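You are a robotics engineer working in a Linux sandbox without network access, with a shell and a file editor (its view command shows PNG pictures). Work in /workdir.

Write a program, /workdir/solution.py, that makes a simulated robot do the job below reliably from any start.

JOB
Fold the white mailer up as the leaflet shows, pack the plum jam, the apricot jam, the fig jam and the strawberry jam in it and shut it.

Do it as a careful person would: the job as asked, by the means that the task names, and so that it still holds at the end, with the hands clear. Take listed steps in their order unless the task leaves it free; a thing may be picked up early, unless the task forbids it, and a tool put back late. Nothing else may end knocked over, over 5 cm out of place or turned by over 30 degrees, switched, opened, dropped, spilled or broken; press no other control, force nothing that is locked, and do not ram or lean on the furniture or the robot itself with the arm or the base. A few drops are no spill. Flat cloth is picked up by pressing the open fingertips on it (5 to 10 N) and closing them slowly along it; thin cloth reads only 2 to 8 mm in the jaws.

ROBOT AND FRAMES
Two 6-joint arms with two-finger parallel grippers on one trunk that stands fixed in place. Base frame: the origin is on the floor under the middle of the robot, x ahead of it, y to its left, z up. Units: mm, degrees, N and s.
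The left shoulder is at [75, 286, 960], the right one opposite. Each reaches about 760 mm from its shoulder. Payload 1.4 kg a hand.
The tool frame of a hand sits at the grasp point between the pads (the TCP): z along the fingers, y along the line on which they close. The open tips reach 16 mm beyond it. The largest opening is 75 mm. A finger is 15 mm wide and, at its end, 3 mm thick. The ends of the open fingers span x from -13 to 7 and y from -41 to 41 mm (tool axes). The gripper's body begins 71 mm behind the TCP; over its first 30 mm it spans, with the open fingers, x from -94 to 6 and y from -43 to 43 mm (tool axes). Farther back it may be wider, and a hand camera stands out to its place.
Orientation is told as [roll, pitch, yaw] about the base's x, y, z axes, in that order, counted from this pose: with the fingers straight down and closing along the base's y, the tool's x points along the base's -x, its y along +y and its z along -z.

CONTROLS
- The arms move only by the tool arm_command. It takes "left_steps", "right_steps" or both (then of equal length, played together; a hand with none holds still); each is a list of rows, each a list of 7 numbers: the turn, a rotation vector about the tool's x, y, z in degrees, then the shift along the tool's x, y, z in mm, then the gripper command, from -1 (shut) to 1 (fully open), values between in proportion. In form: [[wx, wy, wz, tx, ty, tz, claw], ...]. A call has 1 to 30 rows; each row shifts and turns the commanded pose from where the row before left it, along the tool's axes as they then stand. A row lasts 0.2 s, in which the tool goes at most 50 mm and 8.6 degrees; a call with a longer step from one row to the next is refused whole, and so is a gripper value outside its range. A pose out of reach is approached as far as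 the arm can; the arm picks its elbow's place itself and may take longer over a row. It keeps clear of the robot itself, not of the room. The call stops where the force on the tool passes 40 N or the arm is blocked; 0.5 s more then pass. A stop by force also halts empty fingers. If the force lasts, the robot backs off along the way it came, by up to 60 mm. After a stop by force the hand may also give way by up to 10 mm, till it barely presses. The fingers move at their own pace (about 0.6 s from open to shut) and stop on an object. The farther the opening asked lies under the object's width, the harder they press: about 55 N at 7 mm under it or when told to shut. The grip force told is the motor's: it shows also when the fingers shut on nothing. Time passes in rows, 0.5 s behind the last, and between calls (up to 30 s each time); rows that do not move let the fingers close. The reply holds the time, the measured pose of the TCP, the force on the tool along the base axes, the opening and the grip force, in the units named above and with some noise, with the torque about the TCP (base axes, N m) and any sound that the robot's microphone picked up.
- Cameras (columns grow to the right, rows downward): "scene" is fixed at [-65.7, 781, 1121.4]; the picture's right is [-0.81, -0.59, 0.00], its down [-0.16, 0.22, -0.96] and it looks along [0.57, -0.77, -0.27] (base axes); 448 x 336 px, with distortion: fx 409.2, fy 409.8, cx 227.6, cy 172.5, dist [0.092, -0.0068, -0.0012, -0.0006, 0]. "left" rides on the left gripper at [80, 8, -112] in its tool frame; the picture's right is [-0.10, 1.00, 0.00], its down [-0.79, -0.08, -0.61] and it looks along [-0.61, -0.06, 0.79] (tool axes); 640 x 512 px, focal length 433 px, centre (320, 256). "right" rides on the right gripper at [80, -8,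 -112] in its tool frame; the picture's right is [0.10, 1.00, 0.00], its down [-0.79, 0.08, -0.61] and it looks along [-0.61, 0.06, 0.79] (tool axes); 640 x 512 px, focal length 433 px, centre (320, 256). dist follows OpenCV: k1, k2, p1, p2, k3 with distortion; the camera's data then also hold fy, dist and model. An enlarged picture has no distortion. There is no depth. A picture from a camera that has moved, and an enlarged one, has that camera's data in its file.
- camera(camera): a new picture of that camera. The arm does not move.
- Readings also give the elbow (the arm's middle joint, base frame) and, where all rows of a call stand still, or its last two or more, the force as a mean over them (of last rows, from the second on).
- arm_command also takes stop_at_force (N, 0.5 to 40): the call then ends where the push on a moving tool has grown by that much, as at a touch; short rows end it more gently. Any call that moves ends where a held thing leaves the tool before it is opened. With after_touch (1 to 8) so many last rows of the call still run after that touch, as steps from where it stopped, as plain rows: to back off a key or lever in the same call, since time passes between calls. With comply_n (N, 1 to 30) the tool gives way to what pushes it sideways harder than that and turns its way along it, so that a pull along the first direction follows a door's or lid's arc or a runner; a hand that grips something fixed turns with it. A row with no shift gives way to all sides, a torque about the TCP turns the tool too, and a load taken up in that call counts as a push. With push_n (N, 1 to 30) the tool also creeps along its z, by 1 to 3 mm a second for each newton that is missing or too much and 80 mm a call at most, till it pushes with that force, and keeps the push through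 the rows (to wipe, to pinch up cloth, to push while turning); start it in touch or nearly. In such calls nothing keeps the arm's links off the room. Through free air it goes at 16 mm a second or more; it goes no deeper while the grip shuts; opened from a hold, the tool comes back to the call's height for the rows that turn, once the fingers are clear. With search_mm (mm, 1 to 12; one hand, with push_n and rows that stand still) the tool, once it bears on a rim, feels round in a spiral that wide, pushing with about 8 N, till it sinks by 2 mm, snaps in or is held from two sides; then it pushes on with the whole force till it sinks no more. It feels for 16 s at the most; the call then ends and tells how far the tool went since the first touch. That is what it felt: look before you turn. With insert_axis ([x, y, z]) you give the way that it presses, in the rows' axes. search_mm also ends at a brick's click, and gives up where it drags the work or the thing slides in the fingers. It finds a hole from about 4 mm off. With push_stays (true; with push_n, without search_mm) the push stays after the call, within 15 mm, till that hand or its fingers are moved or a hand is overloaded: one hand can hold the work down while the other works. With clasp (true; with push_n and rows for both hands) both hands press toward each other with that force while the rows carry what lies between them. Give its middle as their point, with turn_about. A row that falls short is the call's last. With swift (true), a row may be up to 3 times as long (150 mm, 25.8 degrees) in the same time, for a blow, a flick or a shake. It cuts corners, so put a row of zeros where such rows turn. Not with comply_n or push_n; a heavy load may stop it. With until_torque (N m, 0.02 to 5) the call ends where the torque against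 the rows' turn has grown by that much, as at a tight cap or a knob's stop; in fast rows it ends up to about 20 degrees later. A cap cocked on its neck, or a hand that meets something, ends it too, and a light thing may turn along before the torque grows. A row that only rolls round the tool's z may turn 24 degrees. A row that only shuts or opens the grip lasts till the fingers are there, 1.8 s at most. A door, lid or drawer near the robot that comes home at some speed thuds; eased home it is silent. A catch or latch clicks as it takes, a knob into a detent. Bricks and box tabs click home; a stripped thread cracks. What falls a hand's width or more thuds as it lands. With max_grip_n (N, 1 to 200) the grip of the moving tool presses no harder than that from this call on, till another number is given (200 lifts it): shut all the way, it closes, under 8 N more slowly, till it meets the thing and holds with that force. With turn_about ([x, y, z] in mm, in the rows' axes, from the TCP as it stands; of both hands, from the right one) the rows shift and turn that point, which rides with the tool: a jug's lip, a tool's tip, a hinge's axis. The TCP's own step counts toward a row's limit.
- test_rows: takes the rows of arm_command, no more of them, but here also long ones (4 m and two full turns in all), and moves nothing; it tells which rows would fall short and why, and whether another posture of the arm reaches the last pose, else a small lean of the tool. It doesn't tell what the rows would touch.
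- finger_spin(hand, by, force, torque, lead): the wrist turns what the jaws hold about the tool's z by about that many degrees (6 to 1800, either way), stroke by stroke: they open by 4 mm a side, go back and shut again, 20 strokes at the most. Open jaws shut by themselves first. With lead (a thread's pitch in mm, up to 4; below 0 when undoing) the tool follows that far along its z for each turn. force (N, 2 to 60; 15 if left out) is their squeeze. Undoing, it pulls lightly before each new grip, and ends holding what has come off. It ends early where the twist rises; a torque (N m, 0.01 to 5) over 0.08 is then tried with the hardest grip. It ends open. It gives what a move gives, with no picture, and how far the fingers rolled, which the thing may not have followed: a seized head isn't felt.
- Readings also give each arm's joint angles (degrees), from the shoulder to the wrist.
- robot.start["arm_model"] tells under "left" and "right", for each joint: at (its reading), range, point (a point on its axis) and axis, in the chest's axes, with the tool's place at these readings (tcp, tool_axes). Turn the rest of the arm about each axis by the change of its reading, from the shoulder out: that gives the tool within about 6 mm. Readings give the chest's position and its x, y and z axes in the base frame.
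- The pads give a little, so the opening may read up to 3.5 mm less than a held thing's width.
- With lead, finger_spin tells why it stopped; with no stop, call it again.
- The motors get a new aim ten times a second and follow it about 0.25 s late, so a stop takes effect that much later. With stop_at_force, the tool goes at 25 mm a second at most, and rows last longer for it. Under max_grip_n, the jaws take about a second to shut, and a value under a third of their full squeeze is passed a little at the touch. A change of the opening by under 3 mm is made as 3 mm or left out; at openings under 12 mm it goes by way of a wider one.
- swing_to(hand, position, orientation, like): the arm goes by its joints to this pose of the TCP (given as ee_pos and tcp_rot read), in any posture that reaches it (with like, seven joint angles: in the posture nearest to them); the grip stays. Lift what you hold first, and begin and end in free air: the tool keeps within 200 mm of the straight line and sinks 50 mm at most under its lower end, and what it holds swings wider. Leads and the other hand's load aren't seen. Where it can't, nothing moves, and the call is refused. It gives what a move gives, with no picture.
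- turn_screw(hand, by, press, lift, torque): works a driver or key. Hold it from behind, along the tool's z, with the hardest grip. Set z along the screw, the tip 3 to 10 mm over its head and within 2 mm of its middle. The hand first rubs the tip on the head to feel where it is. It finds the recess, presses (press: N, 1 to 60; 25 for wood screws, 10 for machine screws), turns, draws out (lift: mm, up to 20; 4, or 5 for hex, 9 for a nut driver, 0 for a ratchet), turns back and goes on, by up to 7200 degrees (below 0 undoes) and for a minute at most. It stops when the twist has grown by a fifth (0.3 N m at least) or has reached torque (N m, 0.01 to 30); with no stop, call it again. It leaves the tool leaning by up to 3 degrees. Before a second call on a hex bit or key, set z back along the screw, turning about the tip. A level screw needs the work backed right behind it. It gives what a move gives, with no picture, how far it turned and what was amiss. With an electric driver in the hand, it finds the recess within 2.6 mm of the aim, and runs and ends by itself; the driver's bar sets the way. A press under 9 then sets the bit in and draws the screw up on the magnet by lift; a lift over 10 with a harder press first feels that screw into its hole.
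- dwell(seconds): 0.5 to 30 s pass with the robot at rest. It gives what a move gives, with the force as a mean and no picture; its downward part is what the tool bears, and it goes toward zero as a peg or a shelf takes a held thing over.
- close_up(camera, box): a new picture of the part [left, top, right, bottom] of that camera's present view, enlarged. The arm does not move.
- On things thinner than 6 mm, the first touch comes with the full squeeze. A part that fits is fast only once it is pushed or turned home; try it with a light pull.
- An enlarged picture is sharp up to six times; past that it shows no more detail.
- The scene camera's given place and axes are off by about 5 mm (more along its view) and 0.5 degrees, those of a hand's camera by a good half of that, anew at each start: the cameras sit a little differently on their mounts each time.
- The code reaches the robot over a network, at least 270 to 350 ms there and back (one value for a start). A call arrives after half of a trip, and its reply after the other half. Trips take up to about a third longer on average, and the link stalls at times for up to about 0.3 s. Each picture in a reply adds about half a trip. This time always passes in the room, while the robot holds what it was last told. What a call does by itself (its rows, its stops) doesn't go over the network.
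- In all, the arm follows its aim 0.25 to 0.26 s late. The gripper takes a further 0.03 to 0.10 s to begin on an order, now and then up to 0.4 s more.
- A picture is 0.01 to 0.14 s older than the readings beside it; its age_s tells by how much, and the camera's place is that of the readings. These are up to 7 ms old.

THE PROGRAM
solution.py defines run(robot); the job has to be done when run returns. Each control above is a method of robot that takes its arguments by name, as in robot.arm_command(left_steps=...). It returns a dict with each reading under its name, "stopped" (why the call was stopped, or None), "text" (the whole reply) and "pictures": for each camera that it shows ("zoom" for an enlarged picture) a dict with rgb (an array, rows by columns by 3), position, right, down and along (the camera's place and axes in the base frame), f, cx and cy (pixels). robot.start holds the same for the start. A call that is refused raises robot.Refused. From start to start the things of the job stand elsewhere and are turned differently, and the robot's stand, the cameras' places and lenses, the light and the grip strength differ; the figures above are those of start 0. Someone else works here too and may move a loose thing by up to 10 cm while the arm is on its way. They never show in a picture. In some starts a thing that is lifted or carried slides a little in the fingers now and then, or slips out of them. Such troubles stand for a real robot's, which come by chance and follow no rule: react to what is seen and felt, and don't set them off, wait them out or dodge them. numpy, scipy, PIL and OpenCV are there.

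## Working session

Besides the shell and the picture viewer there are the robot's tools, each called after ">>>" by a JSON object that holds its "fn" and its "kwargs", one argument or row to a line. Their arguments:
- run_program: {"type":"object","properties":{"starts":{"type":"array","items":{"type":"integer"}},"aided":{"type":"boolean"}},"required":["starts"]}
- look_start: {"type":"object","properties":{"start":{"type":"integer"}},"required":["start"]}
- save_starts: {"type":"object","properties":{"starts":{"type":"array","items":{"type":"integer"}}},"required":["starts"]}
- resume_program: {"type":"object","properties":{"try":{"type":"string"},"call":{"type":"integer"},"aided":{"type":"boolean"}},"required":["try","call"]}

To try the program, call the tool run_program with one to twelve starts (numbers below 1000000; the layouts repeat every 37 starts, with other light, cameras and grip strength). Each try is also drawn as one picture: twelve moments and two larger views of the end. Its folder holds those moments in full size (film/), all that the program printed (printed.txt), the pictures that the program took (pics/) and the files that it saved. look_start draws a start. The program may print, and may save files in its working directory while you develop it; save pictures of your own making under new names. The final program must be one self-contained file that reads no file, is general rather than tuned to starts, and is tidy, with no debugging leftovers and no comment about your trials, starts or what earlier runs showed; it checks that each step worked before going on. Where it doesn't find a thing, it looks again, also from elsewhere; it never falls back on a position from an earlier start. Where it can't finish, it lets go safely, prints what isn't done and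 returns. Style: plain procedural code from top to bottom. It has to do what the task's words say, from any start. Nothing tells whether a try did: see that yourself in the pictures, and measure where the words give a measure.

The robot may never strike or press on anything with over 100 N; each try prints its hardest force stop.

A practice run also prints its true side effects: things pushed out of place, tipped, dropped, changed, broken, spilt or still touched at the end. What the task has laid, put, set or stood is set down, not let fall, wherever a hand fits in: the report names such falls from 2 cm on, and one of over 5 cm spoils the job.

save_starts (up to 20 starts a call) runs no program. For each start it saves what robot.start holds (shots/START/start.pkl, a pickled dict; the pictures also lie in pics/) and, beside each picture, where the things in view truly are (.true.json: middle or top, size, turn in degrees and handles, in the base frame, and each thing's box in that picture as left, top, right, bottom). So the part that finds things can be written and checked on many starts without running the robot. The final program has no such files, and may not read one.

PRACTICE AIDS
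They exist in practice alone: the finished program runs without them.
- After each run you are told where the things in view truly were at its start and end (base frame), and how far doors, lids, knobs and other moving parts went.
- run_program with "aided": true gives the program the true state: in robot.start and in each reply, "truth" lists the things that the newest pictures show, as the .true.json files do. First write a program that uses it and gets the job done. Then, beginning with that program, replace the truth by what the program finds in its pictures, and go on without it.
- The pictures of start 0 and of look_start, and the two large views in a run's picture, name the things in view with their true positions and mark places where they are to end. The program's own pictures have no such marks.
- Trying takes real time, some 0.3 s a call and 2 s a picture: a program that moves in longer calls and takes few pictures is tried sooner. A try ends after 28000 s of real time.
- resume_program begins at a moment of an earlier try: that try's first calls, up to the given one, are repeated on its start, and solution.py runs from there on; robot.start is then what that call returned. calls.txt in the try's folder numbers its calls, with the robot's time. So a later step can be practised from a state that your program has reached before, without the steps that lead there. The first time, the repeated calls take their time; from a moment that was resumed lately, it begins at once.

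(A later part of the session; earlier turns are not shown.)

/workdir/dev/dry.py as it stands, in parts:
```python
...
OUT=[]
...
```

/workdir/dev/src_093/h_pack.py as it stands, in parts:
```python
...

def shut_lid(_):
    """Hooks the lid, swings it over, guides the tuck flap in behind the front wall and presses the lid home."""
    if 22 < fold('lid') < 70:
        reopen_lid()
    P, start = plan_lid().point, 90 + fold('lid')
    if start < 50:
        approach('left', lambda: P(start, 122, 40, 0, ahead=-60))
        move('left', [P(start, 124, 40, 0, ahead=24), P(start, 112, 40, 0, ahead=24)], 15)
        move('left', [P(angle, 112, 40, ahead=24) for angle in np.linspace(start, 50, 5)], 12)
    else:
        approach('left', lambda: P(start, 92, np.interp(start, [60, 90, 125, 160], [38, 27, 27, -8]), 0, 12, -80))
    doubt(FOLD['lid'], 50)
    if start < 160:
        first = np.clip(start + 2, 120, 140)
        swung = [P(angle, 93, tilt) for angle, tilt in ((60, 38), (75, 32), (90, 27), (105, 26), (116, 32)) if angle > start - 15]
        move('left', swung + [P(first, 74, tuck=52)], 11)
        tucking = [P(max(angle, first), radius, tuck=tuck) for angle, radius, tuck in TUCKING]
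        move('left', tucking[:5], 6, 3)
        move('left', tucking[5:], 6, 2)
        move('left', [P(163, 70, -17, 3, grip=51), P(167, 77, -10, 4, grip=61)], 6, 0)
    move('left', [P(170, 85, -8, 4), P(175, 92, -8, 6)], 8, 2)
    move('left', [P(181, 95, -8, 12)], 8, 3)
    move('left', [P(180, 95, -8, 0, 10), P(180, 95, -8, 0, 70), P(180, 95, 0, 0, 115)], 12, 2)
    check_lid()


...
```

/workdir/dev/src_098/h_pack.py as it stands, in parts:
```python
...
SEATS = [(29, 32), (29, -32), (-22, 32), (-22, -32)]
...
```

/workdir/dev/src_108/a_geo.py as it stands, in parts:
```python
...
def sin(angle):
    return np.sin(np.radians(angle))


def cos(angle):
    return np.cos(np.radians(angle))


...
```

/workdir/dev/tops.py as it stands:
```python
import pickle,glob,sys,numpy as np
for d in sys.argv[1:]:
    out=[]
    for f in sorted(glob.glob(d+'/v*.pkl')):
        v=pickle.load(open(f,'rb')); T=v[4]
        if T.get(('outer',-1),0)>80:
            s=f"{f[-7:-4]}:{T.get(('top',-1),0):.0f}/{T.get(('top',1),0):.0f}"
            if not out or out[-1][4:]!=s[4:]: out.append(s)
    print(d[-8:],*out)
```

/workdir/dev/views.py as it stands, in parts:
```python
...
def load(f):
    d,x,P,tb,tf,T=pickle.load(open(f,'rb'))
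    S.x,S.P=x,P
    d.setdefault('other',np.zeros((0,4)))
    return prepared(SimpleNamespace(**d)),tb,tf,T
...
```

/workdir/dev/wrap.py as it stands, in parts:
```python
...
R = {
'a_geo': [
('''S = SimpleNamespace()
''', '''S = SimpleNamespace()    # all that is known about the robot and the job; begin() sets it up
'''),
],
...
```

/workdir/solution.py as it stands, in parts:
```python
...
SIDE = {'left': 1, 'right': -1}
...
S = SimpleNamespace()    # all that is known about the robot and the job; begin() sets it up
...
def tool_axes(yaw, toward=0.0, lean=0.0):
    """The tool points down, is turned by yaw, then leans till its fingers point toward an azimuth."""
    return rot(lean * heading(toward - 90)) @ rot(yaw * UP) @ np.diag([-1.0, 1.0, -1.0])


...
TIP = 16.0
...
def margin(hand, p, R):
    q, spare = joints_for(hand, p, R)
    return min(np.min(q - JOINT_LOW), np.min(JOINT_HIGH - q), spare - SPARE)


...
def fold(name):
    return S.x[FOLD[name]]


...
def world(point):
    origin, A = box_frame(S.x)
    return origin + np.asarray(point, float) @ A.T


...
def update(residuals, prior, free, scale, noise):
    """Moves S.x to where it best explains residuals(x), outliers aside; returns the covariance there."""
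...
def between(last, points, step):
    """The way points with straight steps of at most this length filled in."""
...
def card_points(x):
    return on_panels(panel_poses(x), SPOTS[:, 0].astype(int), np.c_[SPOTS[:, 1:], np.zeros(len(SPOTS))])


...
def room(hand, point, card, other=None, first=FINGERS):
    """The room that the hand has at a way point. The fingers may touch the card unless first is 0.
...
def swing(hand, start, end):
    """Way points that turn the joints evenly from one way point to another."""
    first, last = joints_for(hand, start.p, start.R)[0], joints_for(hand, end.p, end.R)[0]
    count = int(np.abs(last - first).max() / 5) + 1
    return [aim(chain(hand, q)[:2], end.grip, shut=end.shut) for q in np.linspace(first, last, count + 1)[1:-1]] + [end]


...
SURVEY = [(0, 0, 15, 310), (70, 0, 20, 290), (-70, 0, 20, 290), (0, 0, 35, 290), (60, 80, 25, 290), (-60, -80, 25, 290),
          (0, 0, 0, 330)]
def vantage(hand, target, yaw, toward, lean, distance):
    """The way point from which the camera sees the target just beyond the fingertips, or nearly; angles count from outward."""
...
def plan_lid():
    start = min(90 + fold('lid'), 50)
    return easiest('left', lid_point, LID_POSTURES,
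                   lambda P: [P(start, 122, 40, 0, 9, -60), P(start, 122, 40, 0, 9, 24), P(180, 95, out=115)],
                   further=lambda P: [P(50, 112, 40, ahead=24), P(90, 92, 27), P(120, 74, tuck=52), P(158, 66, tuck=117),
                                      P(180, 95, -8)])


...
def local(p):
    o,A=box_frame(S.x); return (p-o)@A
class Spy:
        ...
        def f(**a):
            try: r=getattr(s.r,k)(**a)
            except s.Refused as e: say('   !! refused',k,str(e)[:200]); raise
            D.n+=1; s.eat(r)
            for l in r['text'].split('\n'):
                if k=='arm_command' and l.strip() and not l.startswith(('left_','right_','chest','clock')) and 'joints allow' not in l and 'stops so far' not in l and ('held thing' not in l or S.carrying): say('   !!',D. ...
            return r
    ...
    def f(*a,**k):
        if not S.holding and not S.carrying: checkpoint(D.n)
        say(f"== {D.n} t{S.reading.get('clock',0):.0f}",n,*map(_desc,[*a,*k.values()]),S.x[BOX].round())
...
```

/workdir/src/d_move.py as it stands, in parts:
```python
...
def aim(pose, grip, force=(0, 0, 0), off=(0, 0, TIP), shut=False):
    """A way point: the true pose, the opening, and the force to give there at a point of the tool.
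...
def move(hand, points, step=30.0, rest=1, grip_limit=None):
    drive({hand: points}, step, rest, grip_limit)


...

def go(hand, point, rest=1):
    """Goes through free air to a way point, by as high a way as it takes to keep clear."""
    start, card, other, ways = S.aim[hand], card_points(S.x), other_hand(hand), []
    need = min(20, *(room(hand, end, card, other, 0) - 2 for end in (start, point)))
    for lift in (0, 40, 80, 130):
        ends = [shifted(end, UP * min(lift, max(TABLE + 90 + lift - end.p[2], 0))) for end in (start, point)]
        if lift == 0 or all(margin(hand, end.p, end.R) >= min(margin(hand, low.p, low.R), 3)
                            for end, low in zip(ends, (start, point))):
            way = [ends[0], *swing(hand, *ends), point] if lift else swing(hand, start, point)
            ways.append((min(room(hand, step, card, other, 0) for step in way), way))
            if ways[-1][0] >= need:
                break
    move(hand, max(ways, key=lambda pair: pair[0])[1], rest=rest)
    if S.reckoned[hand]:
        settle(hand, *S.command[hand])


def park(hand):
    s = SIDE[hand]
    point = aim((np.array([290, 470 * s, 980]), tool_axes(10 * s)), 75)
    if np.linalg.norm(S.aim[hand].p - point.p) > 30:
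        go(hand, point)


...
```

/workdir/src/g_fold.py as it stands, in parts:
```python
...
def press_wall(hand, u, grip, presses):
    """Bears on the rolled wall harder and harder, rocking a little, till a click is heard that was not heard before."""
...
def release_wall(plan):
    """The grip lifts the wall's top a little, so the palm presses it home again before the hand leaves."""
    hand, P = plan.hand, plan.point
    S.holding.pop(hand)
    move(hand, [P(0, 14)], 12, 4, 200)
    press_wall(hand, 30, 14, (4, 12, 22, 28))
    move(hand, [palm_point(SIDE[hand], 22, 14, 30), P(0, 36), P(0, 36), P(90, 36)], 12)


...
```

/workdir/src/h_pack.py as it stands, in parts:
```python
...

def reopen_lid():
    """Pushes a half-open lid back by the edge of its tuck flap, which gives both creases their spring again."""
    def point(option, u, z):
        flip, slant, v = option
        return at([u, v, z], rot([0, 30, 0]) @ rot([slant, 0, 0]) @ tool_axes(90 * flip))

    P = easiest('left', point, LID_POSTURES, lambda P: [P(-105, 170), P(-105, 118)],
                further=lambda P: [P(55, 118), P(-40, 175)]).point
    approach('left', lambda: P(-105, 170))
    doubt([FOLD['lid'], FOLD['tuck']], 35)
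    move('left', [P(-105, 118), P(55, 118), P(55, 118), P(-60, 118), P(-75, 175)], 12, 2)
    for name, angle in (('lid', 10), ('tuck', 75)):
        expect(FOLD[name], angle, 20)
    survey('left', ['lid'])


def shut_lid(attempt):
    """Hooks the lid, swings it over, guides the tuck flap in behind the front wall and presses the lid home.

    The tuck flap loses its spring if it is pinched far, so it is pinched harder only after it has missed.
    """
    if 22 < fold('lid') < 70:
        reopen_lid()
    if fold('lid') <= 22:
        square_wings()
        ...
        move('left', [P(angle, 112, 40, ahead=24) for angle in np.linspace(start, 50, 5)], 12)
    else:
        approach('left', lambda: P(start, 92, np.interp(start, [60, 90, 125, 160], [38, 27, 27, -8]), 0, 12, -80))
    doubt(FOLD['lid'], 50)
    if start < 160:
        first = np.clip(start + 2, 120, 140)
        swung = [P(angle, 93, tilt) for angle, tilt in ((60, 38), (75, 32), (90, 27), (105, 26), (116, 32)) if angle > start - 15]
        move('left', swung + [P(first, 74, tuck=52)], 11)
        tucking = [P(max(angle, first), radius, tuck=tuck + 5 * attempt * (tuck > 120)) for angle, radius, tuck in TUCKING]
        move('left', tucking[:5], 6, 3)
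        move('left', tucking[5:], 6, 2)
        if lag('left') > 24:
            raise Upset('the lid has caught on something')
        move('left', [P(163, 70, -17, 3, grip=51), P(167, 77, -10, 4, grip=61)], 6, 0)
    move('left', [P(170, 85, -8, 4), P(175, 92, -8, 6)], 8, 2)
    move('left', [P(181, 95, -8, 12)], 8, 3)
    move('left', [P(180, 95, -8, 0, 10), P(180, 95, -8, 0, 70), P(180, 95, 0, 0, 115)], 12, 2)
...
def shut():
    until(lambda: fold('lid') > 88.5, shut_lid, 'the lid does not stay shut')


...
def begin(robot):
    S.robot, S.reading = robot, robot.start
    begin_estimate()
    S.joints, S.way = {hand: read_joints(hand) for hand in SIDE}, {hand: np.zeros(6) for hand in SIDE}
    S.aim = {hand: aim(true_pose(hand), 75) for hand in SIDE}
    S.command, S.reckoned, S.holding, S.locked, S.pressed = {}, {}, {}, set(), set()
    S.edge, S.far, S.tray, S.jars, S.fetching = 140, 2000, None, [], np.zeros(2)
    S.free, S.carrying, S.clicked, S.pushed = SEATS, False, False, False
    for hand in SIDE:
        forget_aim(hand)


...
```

```bash
cd /workdir; cp -r src dev/src_109; for s in 241 246 247 248 249 250 251 252 253 254 255 256; do echo "--- $s"; grep -n "!!\|??\|FAILED\|WRONG" runs/109_start$s/log.txt | grep -v "heard: click" | cut -c1-210 | head -8; done; python3 dev/tops.py runs/109_start*
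```

```text
--- 241
86:  fit 101 l [0.82]  moved [ 5.  3. -1.] off [-7. -8. -3.] wR=97~1/89WRONG
89:  fit 103 l [0.91]  moved [-4. -3.  1.] off [-3. -5. -3.] wR=97~2/89WRONG
93:  fit 108 l [0.69]  moved [1. 2. 0.] off [-2. -8. -2.] wL=77~30/82 wR=97~2/89WRONG
170:  fit 185 l [0.96]  moved [-4. -2. -0.] off [-9. -8. -2.] front=7~2/0WRONG
173:  fit 187 l [0.96]  moved [ 1. -0. -0.] off [-9. -9. -3.] front=7~1/0WRONG
218:  fit 231 l [0.99]  moved [-4. -1.  0.] off [-4. -7. -1.] front=93~2/82WRONG feL=-40~15/-33 feR=-40~15/-33
227:  fit 245 l [0.87]  moved [ 1. -1. -0.] off [-8. -9. -2.] front=81~0/81 back=81~1/82 lid=-77~1/-78 feL=-40~15/-33 beL=-38~1/-38 wL=77~1/70WRONG feR=-32~1/-33? beR=-38~15/-40?
250:  fit 266 r [0.86]  moved [-0.  1. -0.] off [ -7. -13.  -1.] feR=97~3/90WRONG beR=-45~5/-40?
--- 246
201:  fit 215 l [0.94]  moved [-7.  0.  0.] off [-4. 14.  3.] front=89~2/81WRONG feL=-40~15/-38
233:  fit 250 r [0.88]  moved [-1.  0. -1.] off [-12.   8.   3.] feR=99~3/92WRONG beR=-44~5/-39?
445:  fit 469 l [0.67]  moved [-8.  4.  1.] off [-5.  9.  3.] lid=96~3/92 tuck=66~2/88WRONG
446:  fit 471 l [0.7]  moved [-1.  0.  1.] off [-4.  9.  3.] lid=51~2/92WRONG tuck=66~2/88WRONG
447:  fit 474 l [0.9]  moved [-0. -1.  0.] off [-4.  9.  2.] lid=88~40/92 tuck=66~2/88WRONG
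--- 247
218:  fit 224 l [0.99]  moved [-2. -0. -0.] off [ 4. -5. -1.] front=93~2/83WRONG feL=-40~15/-34 feR=-40~15/-34
250:  fit 259 r [0.88]  moved [-1. -0. -2.] off [ 0. -9. -1.] feR=97~3/90WRONG beR=-44~5/-40?
345:   !! 352 stopped in row 5 (left hand): the force on the tool passed its limit at 41 N (the readings are from after the stop); the commanded pose is now the mea [-6.9, -0.3, 17.3] [1.4, -0.4, 0.7]
346:   !! UPSET 352 the arm was stopped in ['close_side', 'latch', 'press_wall', 'move', 'drive']
472:  fit 484 l [0.82]  moved [-5.  3.  0.] off [ -1. -12.  -1.] lid=95~21/92 tuck=70~2/88WRONG
473:  fit 486 l [0.71]  moved [-2. -0.  1.] off [  0. -11.  -1.] lid=88~40/92 tuck=71~2/88WRONG
474:  fit 489 l [0.92]  moved [-0.  0.  1.] off [ -0. -12.  -2.] lid=88~40/92 tuck=71~2/88WRONG
--- 248
209:  fit 224 l [0.61]  moved [ 2. -1. -1.] off [-9. 11.  1.] front=97~0/88WRONG feL=-40~15/-31
215:  fit 231 l [0.91]  moved [-4. -2.  0.] off [-3. 13.  1.] front=89~2/79WRONG feL=-40~15/-31
224:  fit 245 l [0.68]  moved [-2.  1.  1.] off [-2. 12.  1.] front=81~8/79 back=82~1/82 lid=-77~1/-77 feL=-40~15/-29 beL=-37~1/-38 wL=76~1/69WRONG beR=-38~15/-40?
247:  fit 266 r [0.79]  moved [-0.  0. -0.] off [-7.  9.  2.] feR=100~5/90WRONG
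459:  fit 475 l [0.82]  moved [-6.  4.  1.] off [-1.  7.  2.] lid=97~2/92 tuck=70~2/88WRONG
460:  fit 477 l [0.72]  moved [-2.  2.  1.] off [1. 7. 2.] lid=88~40/92 tuck=71~2/88WRONG
461:  fit 480 l [0.93]  moved [-0. -1.  0.] off [0. 7. 1.] lid=88~40/92 tuck=71~2/88WRONG
--- 249
217:  fit 230 l [0.99]  moved [-2.  7.  0.] off [-4. 19.  2.] front=88~2/74WRONG feL=-40~15/-34 feR=-33~2/-19WRONG
237:  fit 255 l [0.8]  moved [ 2. -0. -0.] off [-13.  15.   2.] feL=-40~15/-34 wL=69~8/70? feR=-33~2/-23WRONG beR=-38~15/-40
242:  fit 260 l [0.51, 0.5, 0.49]  moved [ 1. -1. -1.] off [-14.  16.   2.] front=78~1/89WRONG feL=-40~15/-34 wL=69~8/70? feR=-33~2/-26WRONG beR=-38~1/-38
245:  fit 263 l [0.67]  moved [-10.   4.   0.] off [-5. 11.  2.] front=82~2/89WRONG feL=-40~15/-34 wL=66~2/70
256:  fit 274 r [0.83]  moved [ 3.  1. -2.] off [-10.  11.   1.] feR=99~3/91WRONG
327:  fit 352 l [0.85]  moved [-1. -0.  0.] off [-11.  14.   2.] oR=50~1/52 tR=65~6/40 iR=53~6/72 feR=98~2/90WRONG beR=98~2/89WRONG
331:  fit 354 l [0.85]  moved [ 2. -1. -0.] off [-13.  15.   2.] tR=64~5/40 iR=53~5/72WRONG feR=97~2/90WRONG beR=98~2/89WRONG
336:  fit 359 l [0.86]  moved [-3.  0. -1.] off [-12.  15.   1.] tR=63~4/40WRONG iR=53~4/72WRONG feR=97~2/90WRONG beR=97~2/89WRONG
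--- 250
246:  fit 261 r [0.85]  moved [-1.  0. -1.] off [-14.  -0.  -0.] feR=98~3/92WRONG
449:  fit 461 l [0.41, 0.43, 0.23]  moved [-7.  1.  1.] off [-7.  8. -0.] tuck=77~1/64WRONG
456:  fit 472 l [0.85]  moved [1. 5. 1.] off [-10.   2.   0.] lid=106~20/92 tuck=77~2/88WRONG
457:  fit 474 l [0.93]  moved [2. 1. 1.] off [-10.  -1.   0.] lid=118~19/92 tuck=77~2/88WRONG
458:  fit 477 l [0.92]  moved [-1.  0.  0.] off [-9. -1. -0.] lid=91~1/92 tuck=77~2/88WRONG
--- 251
183:  fit 193 l [0.97]  moved [-4.  2. -1.] off [ 2. -3. -1.] front=7~2/0WRONG
186:  fit 195 l [0.98]  moved [ 0. -2. -0.] off [ 1. -2. -1.] front=7~1/0WRONG
231:  fit 239 l [0.95]  moved [-4. -2. -0.] off [ 7. -0. -0.] front=92~2/82WRONG feL=-40~15/-32 feR=-40~15/-32
240:  fit 253 l [0.88]  moved [ 3. -1. -0.] off [ 4. -1. -0.] front=81~0/81 back=81~1/81 lid=-76~1/-76 feL=-40~15/-32 beL=-38~1/-38 wL=76~1/70WRONG feR=-30~2/-32? beR=-38~15/-40?
263:  fit 274 r [0.91]  moved [-2.  0. -1.] off [ 4. -4. -1.] feR=98~4/90WRONG beR=-47~4/-39?
464:  fit 476 l [0.51, 0.49, 0.17]  moved [-4.  4.  2.] off [ 8. -0. -0.] tuck=72~2/61WRONG
471:  fit 487 l [0.85]  moved [3. 4. 1.] off [ 5. -5. -1.] lid=97~2/92 tuck=72~2/88WRONG
472:  fit 489 l [0.73]  moved [-1. -2.  2.] off [ 6. -3. -1.] lid=47~0/92WRONG tuck=73~2/88WRONG
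--- 252
214:  fit 230 l [0.98]  moved [-5. -1. -0.] off [12.  2.  0.] front=89~2/82WRONG feL=-31~5/-36
223:  fit 244 l [0.9]  moved [ 1. -2. -0.] off [ 7.  1. -1.] front=81~0/80 back=81~1/82 lid=-76~1/-76 feL=-31~5/-35 beL=-38~1/-38 wL=76~1/69WRONG beR=-38~15/-40?
246:  fit 265 r [0.85]  moved [ 1. -0. -1.] off [ 3. -2. -0.] feR=100~5/92WRONG
361:  fit 390 r [0.39, 0.55, 0.55] FAILED moved [0. 0. 0.] off [11. -4. -1.] wL=90~30/88
456:  fit 475 l [0.52, 0.26, 0.12]  moved [-6.  1.  1.] off [11.  3. -1.] tuck=70~1/58WRONG
463:  fit 486 l [0.86]  moved [-1.  5.  0.] off [ 7. -4. -0.] lid=107~19/92 tuck=70~2/88WRONG
464:  fit 488 l [0.72]  moved [-3.  1.  1.] off [10. -3. -0.] lid=88~40/92 tuck=70~2/88WRONG
465:  fit 491 l [0.89]  moved [2. 0. 0.] off [ 8. -5. -1.] lid=88~40/92 tuck=70~2/88WRONG
--- 253
187:  fit 196 l [0.86]  moved [ 1. -0.  0.] off [-6.  4.  1.] front=6~1/0WRONG
226:  fit 238 l [0.58, 0.68, 0.68]  moved [ 2. -2. -1.] off [-9.  8.  2.] front=96~0/90WRONG feL=-40~15/-32
232:  fit 245 l [0.85]  moved [-2. -0.  1.] off [-3.  9.  2.] front=90~2/77WRONG feL=-40~15/-32 feR=-32~2/-26WRONG
241:  fit 259 l [0.69]  moved [-1.  1.  2.] off [-2.  8.  2.] front=81~8/76 back=82~1/82 lid=-76~2/-77 feL=-40~15/-32 beL=-38~15/-38 wL=68~1/69 feR=-33~2/-23WRONG beR=-37~1/-40?
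245:  fit 261 l [0.78]  moved [ 5.  1. -1.] off [-7.  6.  1.] front=78~1/76 feL=-40~15/-32 beL=-38~15/-38 feR=-32~2/-23WRONG
250:  fit 266 l [0.32, 0.32, 0.33] FAILED moved [0. 0. 0.] off [-6.  5.  1.] front=78~2/89WRONG feL=-40~15/-32 beL=-38~15/-35 feR=-32~2/-24WRONG
251:  fit 268 l [0.42, 0.42, 0.42]  moved [-3. -1.  0.] off [-3.  7.  2.] front=78~2/89WRONG feL=-40~15/-32 beL=-36~2/-35 feR=-32~2/-24WRONG
254:  fit 271 l [0.81]  moved [-3.  1.  1.] off [0. 6. 2.] front=82~2/89WRONG feL=-35~3/-32
--- 254
166:  fit 180 l [0.98]  moved [-12.   1.  -0.] off [4. 2. 0.] front=12~2/5WRONG
169:  fit 182 l [0.99]  moved [ 1. -1. -0.] off [ 3.  2. -0.] front=12~1/5WRONG
209:  fit 223 l [0.68]  moved [ 3. -2. -1.] off [3. 4. 0.] front=96~0/89WRONG feL=-40~15/-34
215:  fit 230 l [0.91]  moved [-6. -1.  1.] off [10.  8.  1.] front=90~2/79WRONG feL=-40~15/-34
224:  fit 244 l [0.71]  moved [-0.  2.  1.] off [9. 5. 1.] front=81~8/78 back=82~1/82 lid=-76~1/-76 feL=-40~15/-34 beL=-38~1/-38 wL=77~1/70WRONG beR=-38~15/-41?
247:  fit 265 r [0.85]  moved [0. 1. 0.] off [4. 1. 1.] feR=99~4/91WRONG
448:  fit 464 l [0.54, 0.53, 0.21]  moved [-2.  3.  1.] off [13.  8.  1.] tuck=71~1/56WRONG
455:  fit 475 l [0.7]  moved [-5.  4.  0.] off [10.  2.  0.] lid=96~2/92 tuck=71~2/88WRONG
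--- 255
177:  fit 190 l [0.98]  moved [-7.  1. -0.] off [ 1. -8. -2.] front=7~2/0WRONG
180:  fit 192 l [0.99]  moved [ 0. -0. -0.] off [ 1. -9. -2.] front=7~1/0WRONG
226:  fit 237 l [0.77]  moved [-1. -2.  0.] off [ 7. -8. -0.] front=94~2/82WRONG feL=-40~15/-35 feR=-40~15/-35
258:  fit 272 r [0.86]  moved [-1.  1. -0.] off [  2. -12.  -1.] feR=98~4/90WRONG
466:  fit 476 l [0.61]  moved [-9.  4. -2.] off [ -3. -13.  -2.] lid=38~0/36 tuck=65~2/53WRONG
467:  fit 478 l [0.61]  moved [-4.  3.  1.] off [  2. -11.  -1.] lid=38~0/36 tuck=63~2/53WRONG
468:  fit 481 l [0.77]  moved [-0. -1.  0.] off [  1. -11.  -2.] lid=90~1/36WRONG tuck=63~2/53WRONG
472:  fit 483 l [0.8]  moved [ 5.  2. -1.] off [ -1. -16.  -2.] tuck=60~2/53WRONG
--- 256
166:  fit 176 l [0.95]  moved [ 1. -1.  0.] off [11. -3. -2.] front=6~2/0WRONG
169:  fit 178 l [0.99]  moved [ 1.  0. -0.] off [10. -4. -1.] front=6~1/0WRONG
208:  fit 217 l [0.72]  moved [ 1.  0. -1.] off [ 9. -3. -0.] front=95~0/89WRONG feL=-40~15/-33
214:  fit 224 l [0.97]  moved [-5.  1.  0.] off [15. -3. -0.] front=89~2/81WRONG feL=-40~15/-33
223:  fit 238 l [0.84]  moved [ 1. -1. -0.] off [11. -3. -1.] front=80~0/80 back=82~1/82 lid=-78~1/-78 feL=-40~15/-33 beL=-38~1/-38 wL=77~1/70WRONG beR=-38~15/-41?
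246:  fit 259 r [0.78]  moved [-1.  0. -1.] off [10. -7. -1.] feL=-40~15/-33 feR=99~4/91WRONG beR=-44~5/-40?
455:  fit 475 l [0.6]  moved [-7.  2. -1.] off [10. -8. -1.] lid=85~1/92WRONG tuck=67~2/88WRONG
456:  fit 477 l [0.73]  moved [-2.  2.  2.] off [13. -8. -1.] lid=88~40/92 tuck=67~2/88WRONG
start241 308:89/-0 320:88/-0 327:88/-1 336:88/-2 338:88/-1 368:95/90 385:94/89 486:93/89
start246 296:90/-0 308:89/-0 353:91/91
start247 301:89/-0 312:88/-0 330:88/-1 363:95/91 380:94/91 484:93/91
start248 308:90/-1 318:89/-1 359:91/88 475:90/88
start249 396:88/0 422:87/0 431:87/-1 461:93/91 584:92/90
start250 304:88/-0 323:87/-0 332:87/-1 358:93/88 472:92/88
start251 323:89/-0 335:88/-0 351:88/-1 376:93/90 402:92/90
start252 309:87/-0 337:87/-1 365:93/89 486:92/88
start253 333:89/-0 351:88/-0 367:88/-1 395:94/91 518:93/90
start254 301:90/-0 311:89/-0 360:91/90
start255 310:89/-1 363:92/89 476:91/89 502:91/88 513:90/88
start256 303:89/-0 333:89/-2 336:89/-1 359:92/90 475:91/90
```

```bash
cd /workdir; for s in 249 255 253; do echo "--- $s"; grep "^== " runs/109_start$s/log.txt | awk '{printf "%s %s %s %s; ", $2,$4,$5,$6}' | sed 's/\[[0-9.]*//g' | cut -c1-2200; echo; done; for d in runs/109_start*; do echo -n "$d "; sed -n '/== .* pack \[/,/shut_lid 0/p' $d/log.txt | grep -o "wL=[0-9]* \|wR=[0-9]* " | sort | uniq | tr -d '\n'; sed -n '/== .* pack \[/,/shut_lid 0/p' $d/log.txt | grep "carry" | tr -d '\n '; echo; done
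```

```text
--- 249
50 find_jars  307.; 56 fold_up  307.; 56 lift_flap l 12; 66 fold_flap l 12; 73 press_flap l 12; 79 lift_flap l 12; 88 drag  235.; 95 fold_flap l 12; 102 press_flap l 9; 108 lift_flap l 14; 118 drag  260; 126 lift_flap l 13; 136 drag  205.; 143 lift_flap l 14; 153 drag  205.; 160 fold_flap l 14; 168 lift_flap l 14; 179 lift_flap l 14; 188 fold_flap l 14; 196 raise_front_wall 0 ; 196 hold_down l 13; 214 raise_back_wall 0 ; 214 drag  220; 223 hold_down r 13; 244 close_side right 0; 244 push_tray  218.; 248 find_jars  218.; 252 drag  215; 260 hold_down l 14; 264 fold_ear r 14; 274 fold_ear r 5; 283 roll_over r 1; 293 latch right ; 352 close_side right 1; 352 drag  215; 359 hold_down l 14; 363 roll_over r 11; 370 latch right ; 400 close_side left 0; 400 drag  150; 407 grip_wall r 13; 413 fold_ear l 14; 422 fold_ear l 14; 431 roll_over l 14; 439 latch left ; 468 square_wing 1 0; 468 drag  140.; 484 pack  139.; 484 pack_jar 0 ; 484 drag  120.; 512 pack_jar 1 ; 529 pack_jar 2 ; 547 pack_jar 3 ; 565 check_seats  125.; 567 shut  125.; 567 shut_lid 0 ; end 1628.2 lid=92 wL=89; 

--- 255
50 find_jars  260.; 52 fold_up  260.; 52 lift_flap l 12; 62 fold_flap l 12; 73 drag  195; 80 press_flap l 13; 88 lift_flap l 12; 97 drag  235; 104 fold_flap l 12; 111 press_flap l 9; 117 drag  200; 124 lift_flap l 14; 133 lift_flap l 14; 143 drag  185; 151 lift_flap l 14; 161 lift_flap l 14; 170 fold_flap l 14; 178 lift_flap l 14; 190 lift_flap l 14; 200 fold_flap l 14; 207 raise_front_wall 0 ; 207 drag  160; 214 hold_down l 13; 231 raise_back_wall 0 ; 231 hold_down r 14; 251 close_side right 0; 251 drag  195; 258 hold_down l 14; 262 fold_ear r 14; 272 fold_ear r 12; 283 roll_over r 14; 291 latch right ; 313 close_side left 0; 313 grip_wall r 13; 319 fold_ear l 14; 328 fold_ear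 l 13; 337 roll_over l 14; 345 latch left ; 367 square_wing 1 0; 367 drag  100; 384 pack  103.; 384 pack_jar 0 ; 404 pack_jar 1 ; 422 pack_jar 2 ; 439 pack_jar 3 ; 457 check_seats  102.; 459 shut  101.; 459 shut_lid 0 ; 481 shut_lid 1 ; 481 reopen_lid  103.; 507 shut_lid 2 ; 507 reopen_lid  113.; end 1473.8 wL=89 lid=92; 

--- 253
50 find_jars  193.; 56 fold_up  193.; 56 lift_flap l 12; 66 fold_flap l 12; 73 press_flap l 12; 79 lift_flap l 12; 88 drag  235.; 95 fold_flap l 8; 102 press_flap l 9; 108 lift_flap l 14; 117 drag  200; 124 lift_flap l 14; 133 drag  185.; 140 lift_flap l 14; 150 lift_flap l 14; 159 fold_flap l 14; 167 fold_flap l 14; 175 drag  185.; 182 lift_flap l 14; 194 lift_flap l 14; 203 fold_flap l 14; 211 raise_front_wall 0 ; 211 hold_down l 13; 229 raise_back_wall 0 ; 229 drag  200; 238 hold_down r 14; 259 close_side right 0; 259 drag  195; 268 hold_down l 14; 272 fold_ear r 14; 282 fold_ear r 12; 293 roll_over r 14; 303 latch right ; 336 close_side left 0; 336 drag  150; 343 grip_wall r 13; 349 fold_ear l 13; 358 fold_ear l 14; 367 roll_over l 14; 375 latch left ; 399 square_wing 1 0; 399 drag  140.; 417 pack  142.; 417 pack_jar 0 ; 417 drag  120.; 444 pack_jar 1 ; 462 pack_jar 2 ; 479 pack_jar 3 ; 496 check_seats  123.; 498 shut  124.; 498 shut_lid 0 ; end 1399.1 lid=91 wL=89; 

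runs/109_start241 wL=88 wR=91 carry((34,20),)carry((34,0),)carry((22,0),)carry((22,0),)
runs/109_start246 wL=89 wR=92 carry((34,-20),)carry((34,0),)carry((22,0),)carry((22,0),)
runs/109_start247 wL=89 wR=93 carry((34,0),)carry((34,0),)carry((22,0),)carry((22,0),)
runs/109_start248 wL=88 wR=93 carry((34,20),)carry((34,0),)carry((22,0),)carry((22,0),)
runs/109_start249 wL=89 wR=91 carry((34,0),)carry((34,0),)carry((22,0),)carry((26,0),)
runs/109_start250 wL=89 wL=90 wR=92 carry((34,20),)carry((34,0),)carry((22,-20),)carry((22,0),)
runs/109_start251 wL=88 wR=90 carry((34,20),)carry((34,0),)carry((18,-20),)carry((22,0),)
runs/109_start252 wL=88 wR=91 carry((34,40),)carry((34,0),)carry((22,-20),)carry((22,0),)
runs/109_start253 wL=88 wR=92 carry((34,0),)carry((38,-20),)carry((26,0),)carry((30,0),)
runs/109_start254 wL=89 wR=94 carry((34,-20),)carry((34,0),)carry((22,-40),)carry((22,0),)
runs/109_start255 wL=89 wR=93 carry((34,40),)carry((34,0),)carry((22,-20),)carry((22,0),)
runs/109_start256 wL=89 wR=90 carry((34,-40),)carry((34,0),)carry((22,-40),)carry((22,0),)
```

```bash
cd /workdir; sed -n '/== .* check_seats/,$p' runs/109_start255/log.txt | cut -c1-150; echo; sed -n '/== .* check_seats/,$p' runs/109_start254/log.txt | cut -c1-150 | head -12;  for d in runs/109_start* runs/108_start*; do echo -n "${d:5} "; sed -n '/== .* square_wing/,/shut_lid 0/p' $d/log.txt | grep "^  \. " | grep -o "tuck=[0-9]* " | uniq | tr -d '\n'; echo; done
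```

```text
== 457 t1238 check_seats [394. 102.  53.]
  fit 459 r [0.83]  moved [ 1.  1. -1.] off [ 1. -7. -0.]
  lids 459 [385. 143.] true [404.  74. 796.] [353. 112. 796.] [386. 155. 796.] [438. 116. 796.]
  lids 459 [436. 104.] true [404.  74. 796.] [353. 112. 796.] [386. 155. 796.] [438. 116. 796.]
  lids 459 [353. 102.] true [404.  74. 796.] [353. 112. 796.] [386. 155. 796.] [438. 116. 796.]
  lids 459 [402.  64.] true [404.  74. 796.] [353. 112. 796.] [386. 155. 796.] [438. 116. 796.]
  free []
== 459 t1241 shut [394. 101.  53.]
== 459 t1241 shut_lid 0 [394. 101.  53.]
  fit 463 l [0.72]  moved [-0.  0. -0.] off [ 2. -7. -1.] tuck=69~2/65 wL=90~1/89 wR=94~2/93?
  fit 465 l [0.87]  moved [ 1.  5. -0.] off [  3. -10.  -1.]
  . 466  l [122.  21.  91.] F [ 2.  1. -0.] g 75.0 0 wL=89 wR=93 lid=-76 tuck=74 B[393. 108.  53.]
  . 469  l [-10.  18. 116.] F [-2. -1.  2.] g 34.8 1 wL=89 wR=93 lid=52 tuck=107 B[399. 114.  53.]
  . 470  l [-21.   7.  94.] F [-5.  5. 16.] g 43.9 5 wL=89 wR=93 lid=60 tuck=104 B[407. 113.  53.]
  . 471  l [-48.  24.  73.] F [ 1. -0.  0.] g 61.4 1 wL=89 wR=93 lid=81 tuck=67 B[406. 114.  53.]
  . 472  l [-66.  25.  64.] F [1. 4. 7.] g 75.0 0 wL=89 lid=86 tuck=50 B[406. 114.  53.]
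  . 473  l [-64.  27.  56.] F [-2.  8. 24.] g 75.0 0 wL=89 lid=87 tuck=32 B[406. 114.  53.]
  fit 476 l [0.61]  moved [-9.  4. -2.] off [ -3. -13.  -2.] lid=38~0/36 tuck=65~2/53WRONG
  fit 478 l [0.61]  moved [-4.  3.  1.] off [  2. -11.  -1.] lid=38~0/36 tuck=63~2/53WRONG
  fit 481 l [0.77]  moved [-0. -1.  0.] off [  1. -11.  -2.] lid=90~1/36WRONG tuck=63~2/53WRONG
  lid seen at 37.0 wL=89 wR=93 lid=36 tuck=53 B[406. 114.  53.]
== 481 t1308 shut_lid 1 [407. 103.  51.]
== 481 t1308 reopen_lid [407. 103.  51.]
  fit 483 l [0.8]  moved [ 5.  2. -1.] off [ -1. -16.  -2.] tuck=60~2/53WRONG
  fit 487 l [0.72]  moved [-7. -1. -0.] off [  2. -11.  -2.] lid=8~0/10 tuck=75~20/69
  fit 489 l [0.68]  moved [-0. -1.  0.] off [  2. -10.  -1.] tuck=75~22/69 wL=92~1/89 wR=93~6/93?
  fit 491 l [0.76]  moved [0. 1. 2.] off [  5. -10.  -1.] tuck=71~1/69 wR=88~1/93?
  fit 493 l [0.93]  moved [ 1. -1. -0.] off [  4. -11.  -1.]
  . 495  l [ -9.  -4. 117.] F [-1. -1.  2.] g 32.2 1 wL=89 wR=93 lid=53 tuck=101 B[416. 123.  55.]
  . 496  l [-29.  -4.  80.] F [-2.  1.  3.] g 39.5 1 wL=89 wR=93 lid=76 tuck=86 B[416. 123.  55.]
  . 497  l [-49.   4.  72.] F [ 1. -1.  1.] g 61.1 1 wL=89 wR=93 lid=82 tuck=69 B[417. 124.  55.]
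  . 498  l [-67.   6.  64.] F [1. 2. 9.] g 75.0 0 wL=89 wR=93 lid=86 tuck=52 B[417. 124.  56.]
  . 499  l [-64.   7.  56.] F [-2.  7. 23.] g 75.0 0 wL=89 wR=93 lid=87 tuck=32 B[417. 124.  56.]
  fit 502 l [0.6]  moved [-7. -1. -2.] off [ -4. -13.  -3.] lid=40~0/37 tuck=66~2/54WRONG
  fit 504 l [0.62]  moved [-4.  4.  1.] off [  2. -10.  -2.] lid=39~0/37
  fit 507 l [0.77]  moved [-0.  0.  0.] off [  1. -11.  -2.] lid=88~1/37WRONG
  lid seen at 37.0 wL=89 wR=93 lid=37 tuck=54 B[417. 124.  56.]
== 507 t1391 shut_lid 2 [418. 113.  54.]
== 507 t1391 reopen_lid [418. 113.  54.]
  fit 509 l [0.95]  moved [ 4. -0.  0.] off [ -2. -13.  -2.]
  fit 513 l [0.77]  moved [-6.  0.  1.] off [  3. -10.  -2.] lid=9~0/10 tuck=74~1/71
  fit 515 l [0.76]  moved [-0.  1. -0.] off [  4. -10.  -2.] tuck=75~1/71 wL=93~1/89 wR=92~5/93?
  fit 517 l [0.75]  moved [ 1. -0.  0.] off [ 4. -9. -2.] wR=89~1/93?
  fit 519 l [0.93]  moved [-1. -0.  0.] off [ 4. -9. -2.]
  . 522  l [ -7.  -3. 117.] F [-3. -1.  2.] g 29.2 3 wL=89 wR=93 lid=51 tuck=122 B[423. 132.  57.]
  . 523  l [-27.  -1.  80.] F [-3. -1.  2.] g 35.1 1 wL=89 wR=93 lid=75 tuck=105 B[423. 132.  56.]
  . 524  l [-50.   9.  72.] F [ 1. -1.  0.] g 60.8 1 wL=89 wR=93 lid=82 tuck=97 B[424. 134.  56.]
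  . 525  l [-76.  14.  59.] F [2. 1. 3.] g 74.9 0 wL=89 wR=93 lid=91 tuck=88 B[423. 133.  56.]
  . 526  l [-73.  16.  52.] F [-3.  8. 25.] g 74.9 0 wL=89 wR=93 lid=92 tuck=88 B[423. 133.  56.]
  fit 530 l [0.84]  moved [-6. -0.  1.] off [  2. -13.  -1.] lid=97~20/92 tuck=71~2/88WRONG
  fit 532 l [0.72]  moved [-2.  2.  0.] off [  4. -12.  -1.] lid=88~40/92 tuck=71~2/88WRONG
  fit 535 l [0.91]  moved [-0. -0.  0.] off [  4. -12.  -2.] lid=88~40/92 tuck=71~2/88WRONG
  lid seen at 93.0 wL=89 lid=92 tuck=88 B[423. 133.  56.]
== end 535 1473.8 wL=89 lid=92 tuck=88 B[423. 133.  56.]

== 456 t1211 check_seats [449.  86.  52.]
  fit 458 r [0.85]  moved [ 3. -1. -0.] off [9. 7. 1.] tuck=72~3/68?
  lids 458 [438. 129.] true [452.  42. 796.] [484.  84. 796.] [433. 125. 796.] [398.  82. 796.]
  lids 458 [489.  90.] true [452.  42. 796.] [484.  84. 796.] [433. 125. 796.] [398.  82. 796.]
  lids 458 [405.  86.] true [452.  42. 796.] [484.  84. 796.] [433. 125. 796.] [398.  82. 796.]
  lids 458 [458.  48.] true [452.  42. 796.] [484.  84. 796.] [433. 125. 796.] [398.  82. 796.]
  free []
== 458 t1214 shut [447.  85.  52.]
== 458 t1214 shut_lid 0 [447.  85.  52.]
  fit 462 l [0.82]  moved [-2.  1. -0.] off [11.  7.  1.] tuck=70~2/68 wL=90~1/89 wR=94~2/94?
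  fit 464 l [0.54, 0.53, 0.21]  moved [-2.  3.  1.] off [13.  8.  1.] tuck=71~1/56WRONG
  . 465  l [122.  22.  95.] F [ 2. -1. -0.] g 74.9 0 wL=89 lid=-78 wR=94 tuck=56 B[438.  78.  51.]
109_start241 tuck=72 
109_start246 tuck=66 
109_start247 tuck=69 
109_start248 tuck=68 
109_start249 tuck=66 
109_start250 tuck=72 
109_start251 tuck=69 
109_start252 tuck=69 
109_start253 tuck=75 
109_start254 tuck=68 
109_start255 tuck=65 
109_start256 tuck=66 
108_start234 tuck=71 
108_start235 tuck=67 
108_start236 tuck=69 
108_start237 tuck=72 
108_start238 tuck=66 
108_start239 tuck=65 
108_start240 tuck=72 
108_start241 tuck=66 
108_start242 tuck=69 
108_start243 
108_start244 tuck=68 
108_start245 tuck=69 
```

```bash
cd /workdir; cat > dev/lid.py <<'E'
import sys,re,numpy as np
for d in sys.argv[1:]:
    t=open(d+'/log.txt').read()
    for part in t.split('shut_lid ')[1:]:
        L=[l for l in part.split('\n') if l.startswith('  . ')]
        o=[];B0=None
        for l in L[:6]:
            g=lambda k:(re.search(k+r'=(-?\d+)',l) or [0,'?'])[1]
            B=np.array([float(v) for v in re.search(r'B\[(.*?)\]',l)[1].split()]); 
            if B0 is None: B0=B
            a=np.radians(B0[2]); du=(B-B0)[:2]@[np.cos(a),np.sin(a)]
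            o.append(f"{g('lid')}/{g('tuck')}({du:+.0f})")
        off=re.findall(r'off \[(.*?)\]',part.split('\n  . ')[0])[-1]; off=np.array([float(v) for v in off.split()])
        print(d[5:].replace('_start',' '),part[0],f"off{off[:2]@[np.cos(a),np.sin(a)]:+.0f}",*o)
E
python3 dev/lid.py runs/108_start* runs/109_start*
```

```text
108 234 0 off+7 -75/71(+0) 48/118(+5) 74/106(+6) 79/99(+7) 89/90(+6) 92/88(+6)
108 235 0 off+9 -76/67(+0) 50/116(+8) 76/105(+8) 81/97(+10) 91/89(+10) 92/88(+10)
108 236 0 off-2 -75/69(+0) 49/115(+6) 74/104(+7) 82/97(+7) 90/89(+6) 92/88(+6)
108 237 0 off+12 -76/72(+0) 44/131(+3) 68/120(+5) 77/100(+5) 90/90(+3) 92/88(+3)
108 238 0 off+9 -73/66(+0) 49/120(+5) 75/105(+6) 82/96(+9) 91/88(+8) 92/88(+8)
108 239 0 off+1 -72/65(+0) 50/119(+8) 74/106(+10) 81/98(+12) 90/89(+12) 92/88(+12)
108 240 0 off+6 -74/72(+0) 49/120(+0) 70/112(+7) 78/100(+7) 90/90(+6) 92/88(+6)
108 241 0 off-9 -72/66(+0) 20/143(-14) 23/143(-14) 22/106(-14) 25/103(-25)
108 241 1 off-12 23/146(+0) 24/150(-4) 22/109(-5) 25/109(-12)
108 241 2 off-12 23/150(+0) 23/154(-4) 23/111(-4) 25/109(-9)
108 241 3 off-11 23/154(+0) 23/159(-15) 19/114(-18) 19/114(-18)
108 242 0 off+11 -70/71(+0) 47/120(+6) 73/107(+8) 79/99(+11) 90/90(+10) 91/88(+10)
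108 243 0 off+14 -70/73(+0) 47/120(+0) 72/110(+4) 78/99(+8) 88/91(+7) 91/88(+7)
108 244 0 off+8 -72/68(+0) 47/113(+6) 72/103(+8) 78/100(+13) 89/91(+11) 92/88(+11)
108 245 0 off-1 -77/69(+0) 48/120(+5) 73/112(+8) 79/99(+8) 89/90(+8) 92/88(+8)
109 241 0 off-13 -75/76(+0) 49/113(+5) 75/102(+5) 79/99(+5) 89/91(+5) 92/88(+5)
109 246 0 off+6 -74/67(+0) 50/114(+8) 75/101(+9) 81/98(+10) 91/89(+9) 92/88(+8)
109 247 0 off-6 -72/69(+0) 49/116(+5) 74/103(+5) 79/99(+8) 90/90(+8) 92/88(+8)
109 248 0 off+6 -72/69(+0) 50/117(+5) 75/102(+7) 80/98(+7) 89/90(+6) 92/88(+6)
109 249 0 off+10 -73/70(+0) 48/110(+5) 72/103(+7) 79/99(+10) 88/91(+8) 92/88(+8)
109 250 0 off+2 -78/64(+0) 45/126(+5) 68/120(+8) 78/100(+8) 90/90(+8) 92/88(+8)
109 251 0 off+5 -79/66(+0) 43/129(+8) 69/118(+10) 77/100(+11) 88/92(+10) 92/88(+10)
109 252 0 off+9 -75/58(+0) 45/124(+5) 71/114(+9) 78/99(+11) 90/90(+10) 92/88(+10)
109 253 0 off+7 -72/76(+0) 48/124(+0) 72/114(+4) 80/98(+5) 89/91(+4) 91/88(+4)
109 254 0 off+14 -78/56(+0) 48/123(+3) 74/109(+7) 79/99(+12) 89/91(+10) 92/88(+10)
109 255 0 off-6 -76/74(+0) 52/107(+8) 60/104(+12) 81/67(+13) 86/50(+13) 87/32(+13)
109 255 1 off-7 53/101(+0) 76/86(+0) 82/69(+1) 86/52(+1) 87/32(+1)
109 255 2 off-5 51/122(+0) 75/105(+0) 82/97(+2) 91/88(+1) 92/88(+1)
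109 256 0 off+4 -74/68(+0) 50/108(+7) 74/101(+8) 81/98(+8) 90/90(+8) 92/88(+8)
```

```bash
cd /workdir; cat > /tmp/clr.py <<'E'
import pickle,os,glob,numpy as np
src=open('/workdir/solution.py').read(); os.chdir('/tmp'); exec(src)
for r,c in ((254,458),(255,459),(250,None),(251,None),(252,None),(249,567),(253,498)):
    d=f'/workdir/runs/109_start{r}'
    c=c or max(int(f.split('cp_')[1][:-4]) for f in glob.glob(d+'/cp_*.pkl'))
    a,b=pickle.load(open(f'{d}/cp_{c}.pkl','rb')); vars(S).update(a)
    pl=plan_lid(); P=pl.point; start=90+fold('lid'); card=card_points(S.x)
    sv=vantage('left',world([40,0,20]),*SURVEY[0])
    o=[]
    for ah in (-60,-80,-100):
        p=P(start,122,40,0,9,ah); way=swing('left',sv,p)
        o.append(f"{ah}: room{room('left',p,card,None,0):.0f} way{min(room('left',w,card,None,0) for w in between(sv,way,5)):.0f}/{min(room('left',w,card,None,0) for w in way):.0f} m{margin('left',p.p,p.R):.0f} tip{local(p.p+TIP*p.R[:,2]).round()}")
    print(r,pl.option,round(pl.score),local(sv.p).round(),*o)
E
python3 /tmp/clr.py
```

```text
254 (-1, -40, 20) 10 [ -7. 192. 168.] -60: room31 way-3/-3 m17 tip[187.  20. 157.] -80: room46 way12/13 m2 tip[200.  20. 172.] -100: room64 way30/30 m-14 tip[213.  20. 188.]
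255 (-1, -40, 20) 7 [  2. 174. 168.] -60: room35 way-1/-1 m24 tip[188.  20. 152.] -80: room46 way7/11 m17 tip[201.  20. 167.] -100: room62 way23/23 m9 tip[214.  20. 182.]
250 (-1, -40, 0) 10 [-11. 191. 168.] -60: room31 way1/3 m14 tip[187.   0. 158.] -80: room46 way20/20 m-2 tip[200.   0. 173.] -100: room64 way33/33 m-19 tip[213.   0. 188.]
251 (-1, -40, 20) 10 [-13. 191. 168.] -60: room32 way-2/4 m16 tip[186.  20. 161.] -80: room47 way13/14 m8 tip[199.  20. 177.] -100: room64 way31/32 m-2 tip[212.  20. 192.]
252 (-1, -40, 20) 10 [ -7. 192. 168.] -60: room32 way-1/0 m16 tip[186.  20. 164.] -80: room47 way12/13 m4 tip[199.  20. 180.] -100: room65 way30/30 m-13 tip[211.  20. 195.]
249 (-1, -40, 20) 10 [  7. 195. 168.] -60: room33 way-2/-2 m28 tip[187.  20. 158.] -80: room46 way7/7 m21 tip[200.  20. 173.] -100: room63 way21/22 m14 tip[213.  20. 188.]
253 (-1, -40, 0) 11 [  6. 175. 168.] -60: room31 way-2/-1 m24 tip[186.  -0. 161.] -80: room48 way8/8 m14 tip[199.   0. 176.] -100: room66 way27/27 m-2 tip[212.  -0. 191.]
```

```bash
cd /workdir; python3 - <<'E'
def sub(f,a,b):
    s=open(f).read(); assert s.count(a)==1,(f,a,s.count(a)); open(f,'w').write(s.replace(a,b))
D='src/d_move.py'
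sub(D,'''def go(hand, point, rest=1):
    """Goes through free air to a way point, by as high a way as it takes to keep clear."""
''','''def home(hand):
    return aim((np.array([290, 470 * SIDE[hand], 980]), tool_axes(10 * SIDE[hand])), 75)


def go(hand, point, rest=1):
    """Goes through free air to a way point, by as high a way as it takes to keep clear, or else round by its resting place."""
''')
sub(D,'''            if ways[-1][0] >= need:
                break
    move(''','''            if ways[-1][0] >= need:
                break
    else:
        aside = aim((home(hand).p, home(hand).R), point.grip, shut=point.shut)
        way = swing(hand, start, aside) + swing(hand, aside, point)
        ways.append((min(need, *(room(hand, step, card, other, 0) for step in way)) - 8, way))
    move(''')
sub(D,'''    s = SIDE[hand]
    point = aim((np.array([290, 470 * s, 980]), tool_axes(10 * s)), 75)
    if np.linalg.norm(S.aim[hand].p - point.p) > 30:
        go(hand, point)
''','''    if np.linalg.norm(S.aim[hand].p - home(hand).p) > 30:
        go(hand, home(hand))
''')
H='src/h_pack.py'
sub(H,'''def shut_lid(attempt):''','''def shut_lid(_):''')
sub(H,'''        reopen_lid()
    if fold''','''        S.extra_pinch = min(S.extra_pinch + 5, 15)
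        reopen_lid()
    if fold''')
sub(H,"tuck=tuck + 5 * attempt * (tuck > 120))","tuck=tuck + S.extra_pinch * (tuck > 120))")
sub(H,"shut_lid, 'the lid does not stay shut')","shut_lid, 'the lid does not stay shut', 7)")
sub(H,"S.free, S.carrying, S.clicked, S.pushed = SEATS, False, False, False","S.free, S.carrying, S.clicked, S.pushed, S.extra_pinch = SEATS, False, False, False, 0")
sub('src/g_fold.py',"press_wall(hand, 30, 14, (4, 12, 22, 28))","press_wall(hand, 30, 14, (4, 12, 18, 21))")
E
dev/mk.sh; sed -i 's/^    move(hand, max(ways, key=lambda pair: pair\[0\])\[1\], rest=rest)/    GO(hand,need,ways)\n&/' solution.py
cat >> solution.py <<'E'
def GO(hand,need,ways):
    if max(w[0] for w in ways)<12:
        OUT.append(f"{{{[f.name for f in traceback.extract_stack() if f.name not in('g','<lambda>','GO','go','approach','views_of','stroke','_safe')][-1]} {hand[0]} n{need:.0f} {' '.join(f'{w[0]:.0f}' for w in ways)}}}")
E
(python3 dev/dry.py $(seq 0 4 36) > /tmp/d0.txt 2>&1 &); python3 dev/dry.py $(seq 3 4 35) > /tmp/d1.txt 2>&1; sleep 15; cat /tmp/d0.txt /tmp/d1.txt | sort -n | sed 's/>[s0-9,-]* //g' | cut -c1-330
```

```text
0 e236 f681 t964 cpu15 lid:10
3 e286 f769 t968 cpu13 lid:10
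4 e336 f781 t988 cpu16 lid:9
7 e236 f687 t969 cpu58 lid:10
8 e336 f791 t998 cpu14 lid:9
11 e286 f743 t968 cpu18 lid:10
12 e186 f645 t974 cpu9 lid:10
15 e236 f752 t957 cpu12 lid:10
16 e336 f781 t989 cpu11 lid:9
19 e236 f681 t974 cpu15 lid:10
20 e336 f781 t973 cpu11 lid:9
23 e286 f731 t962 cpu11 lid:10
24 e236 f681 t949 cpu9 lid:10
27 e336 f781 t1035 cpu22 [push_tray r thing-9] PUSH-21 [fold_ear r thing-3] roll_or:4 lid:10
28 e336 f781 t973 cpu12 lid:9
31 e336 f781 t965 cpu10 lid:9
32 e336 f781 t1006 cpu15 lid:9
35 e286 f731 t956 cpu9 lid:10
36 e286 f747 t965 cpu9 lid:10
```

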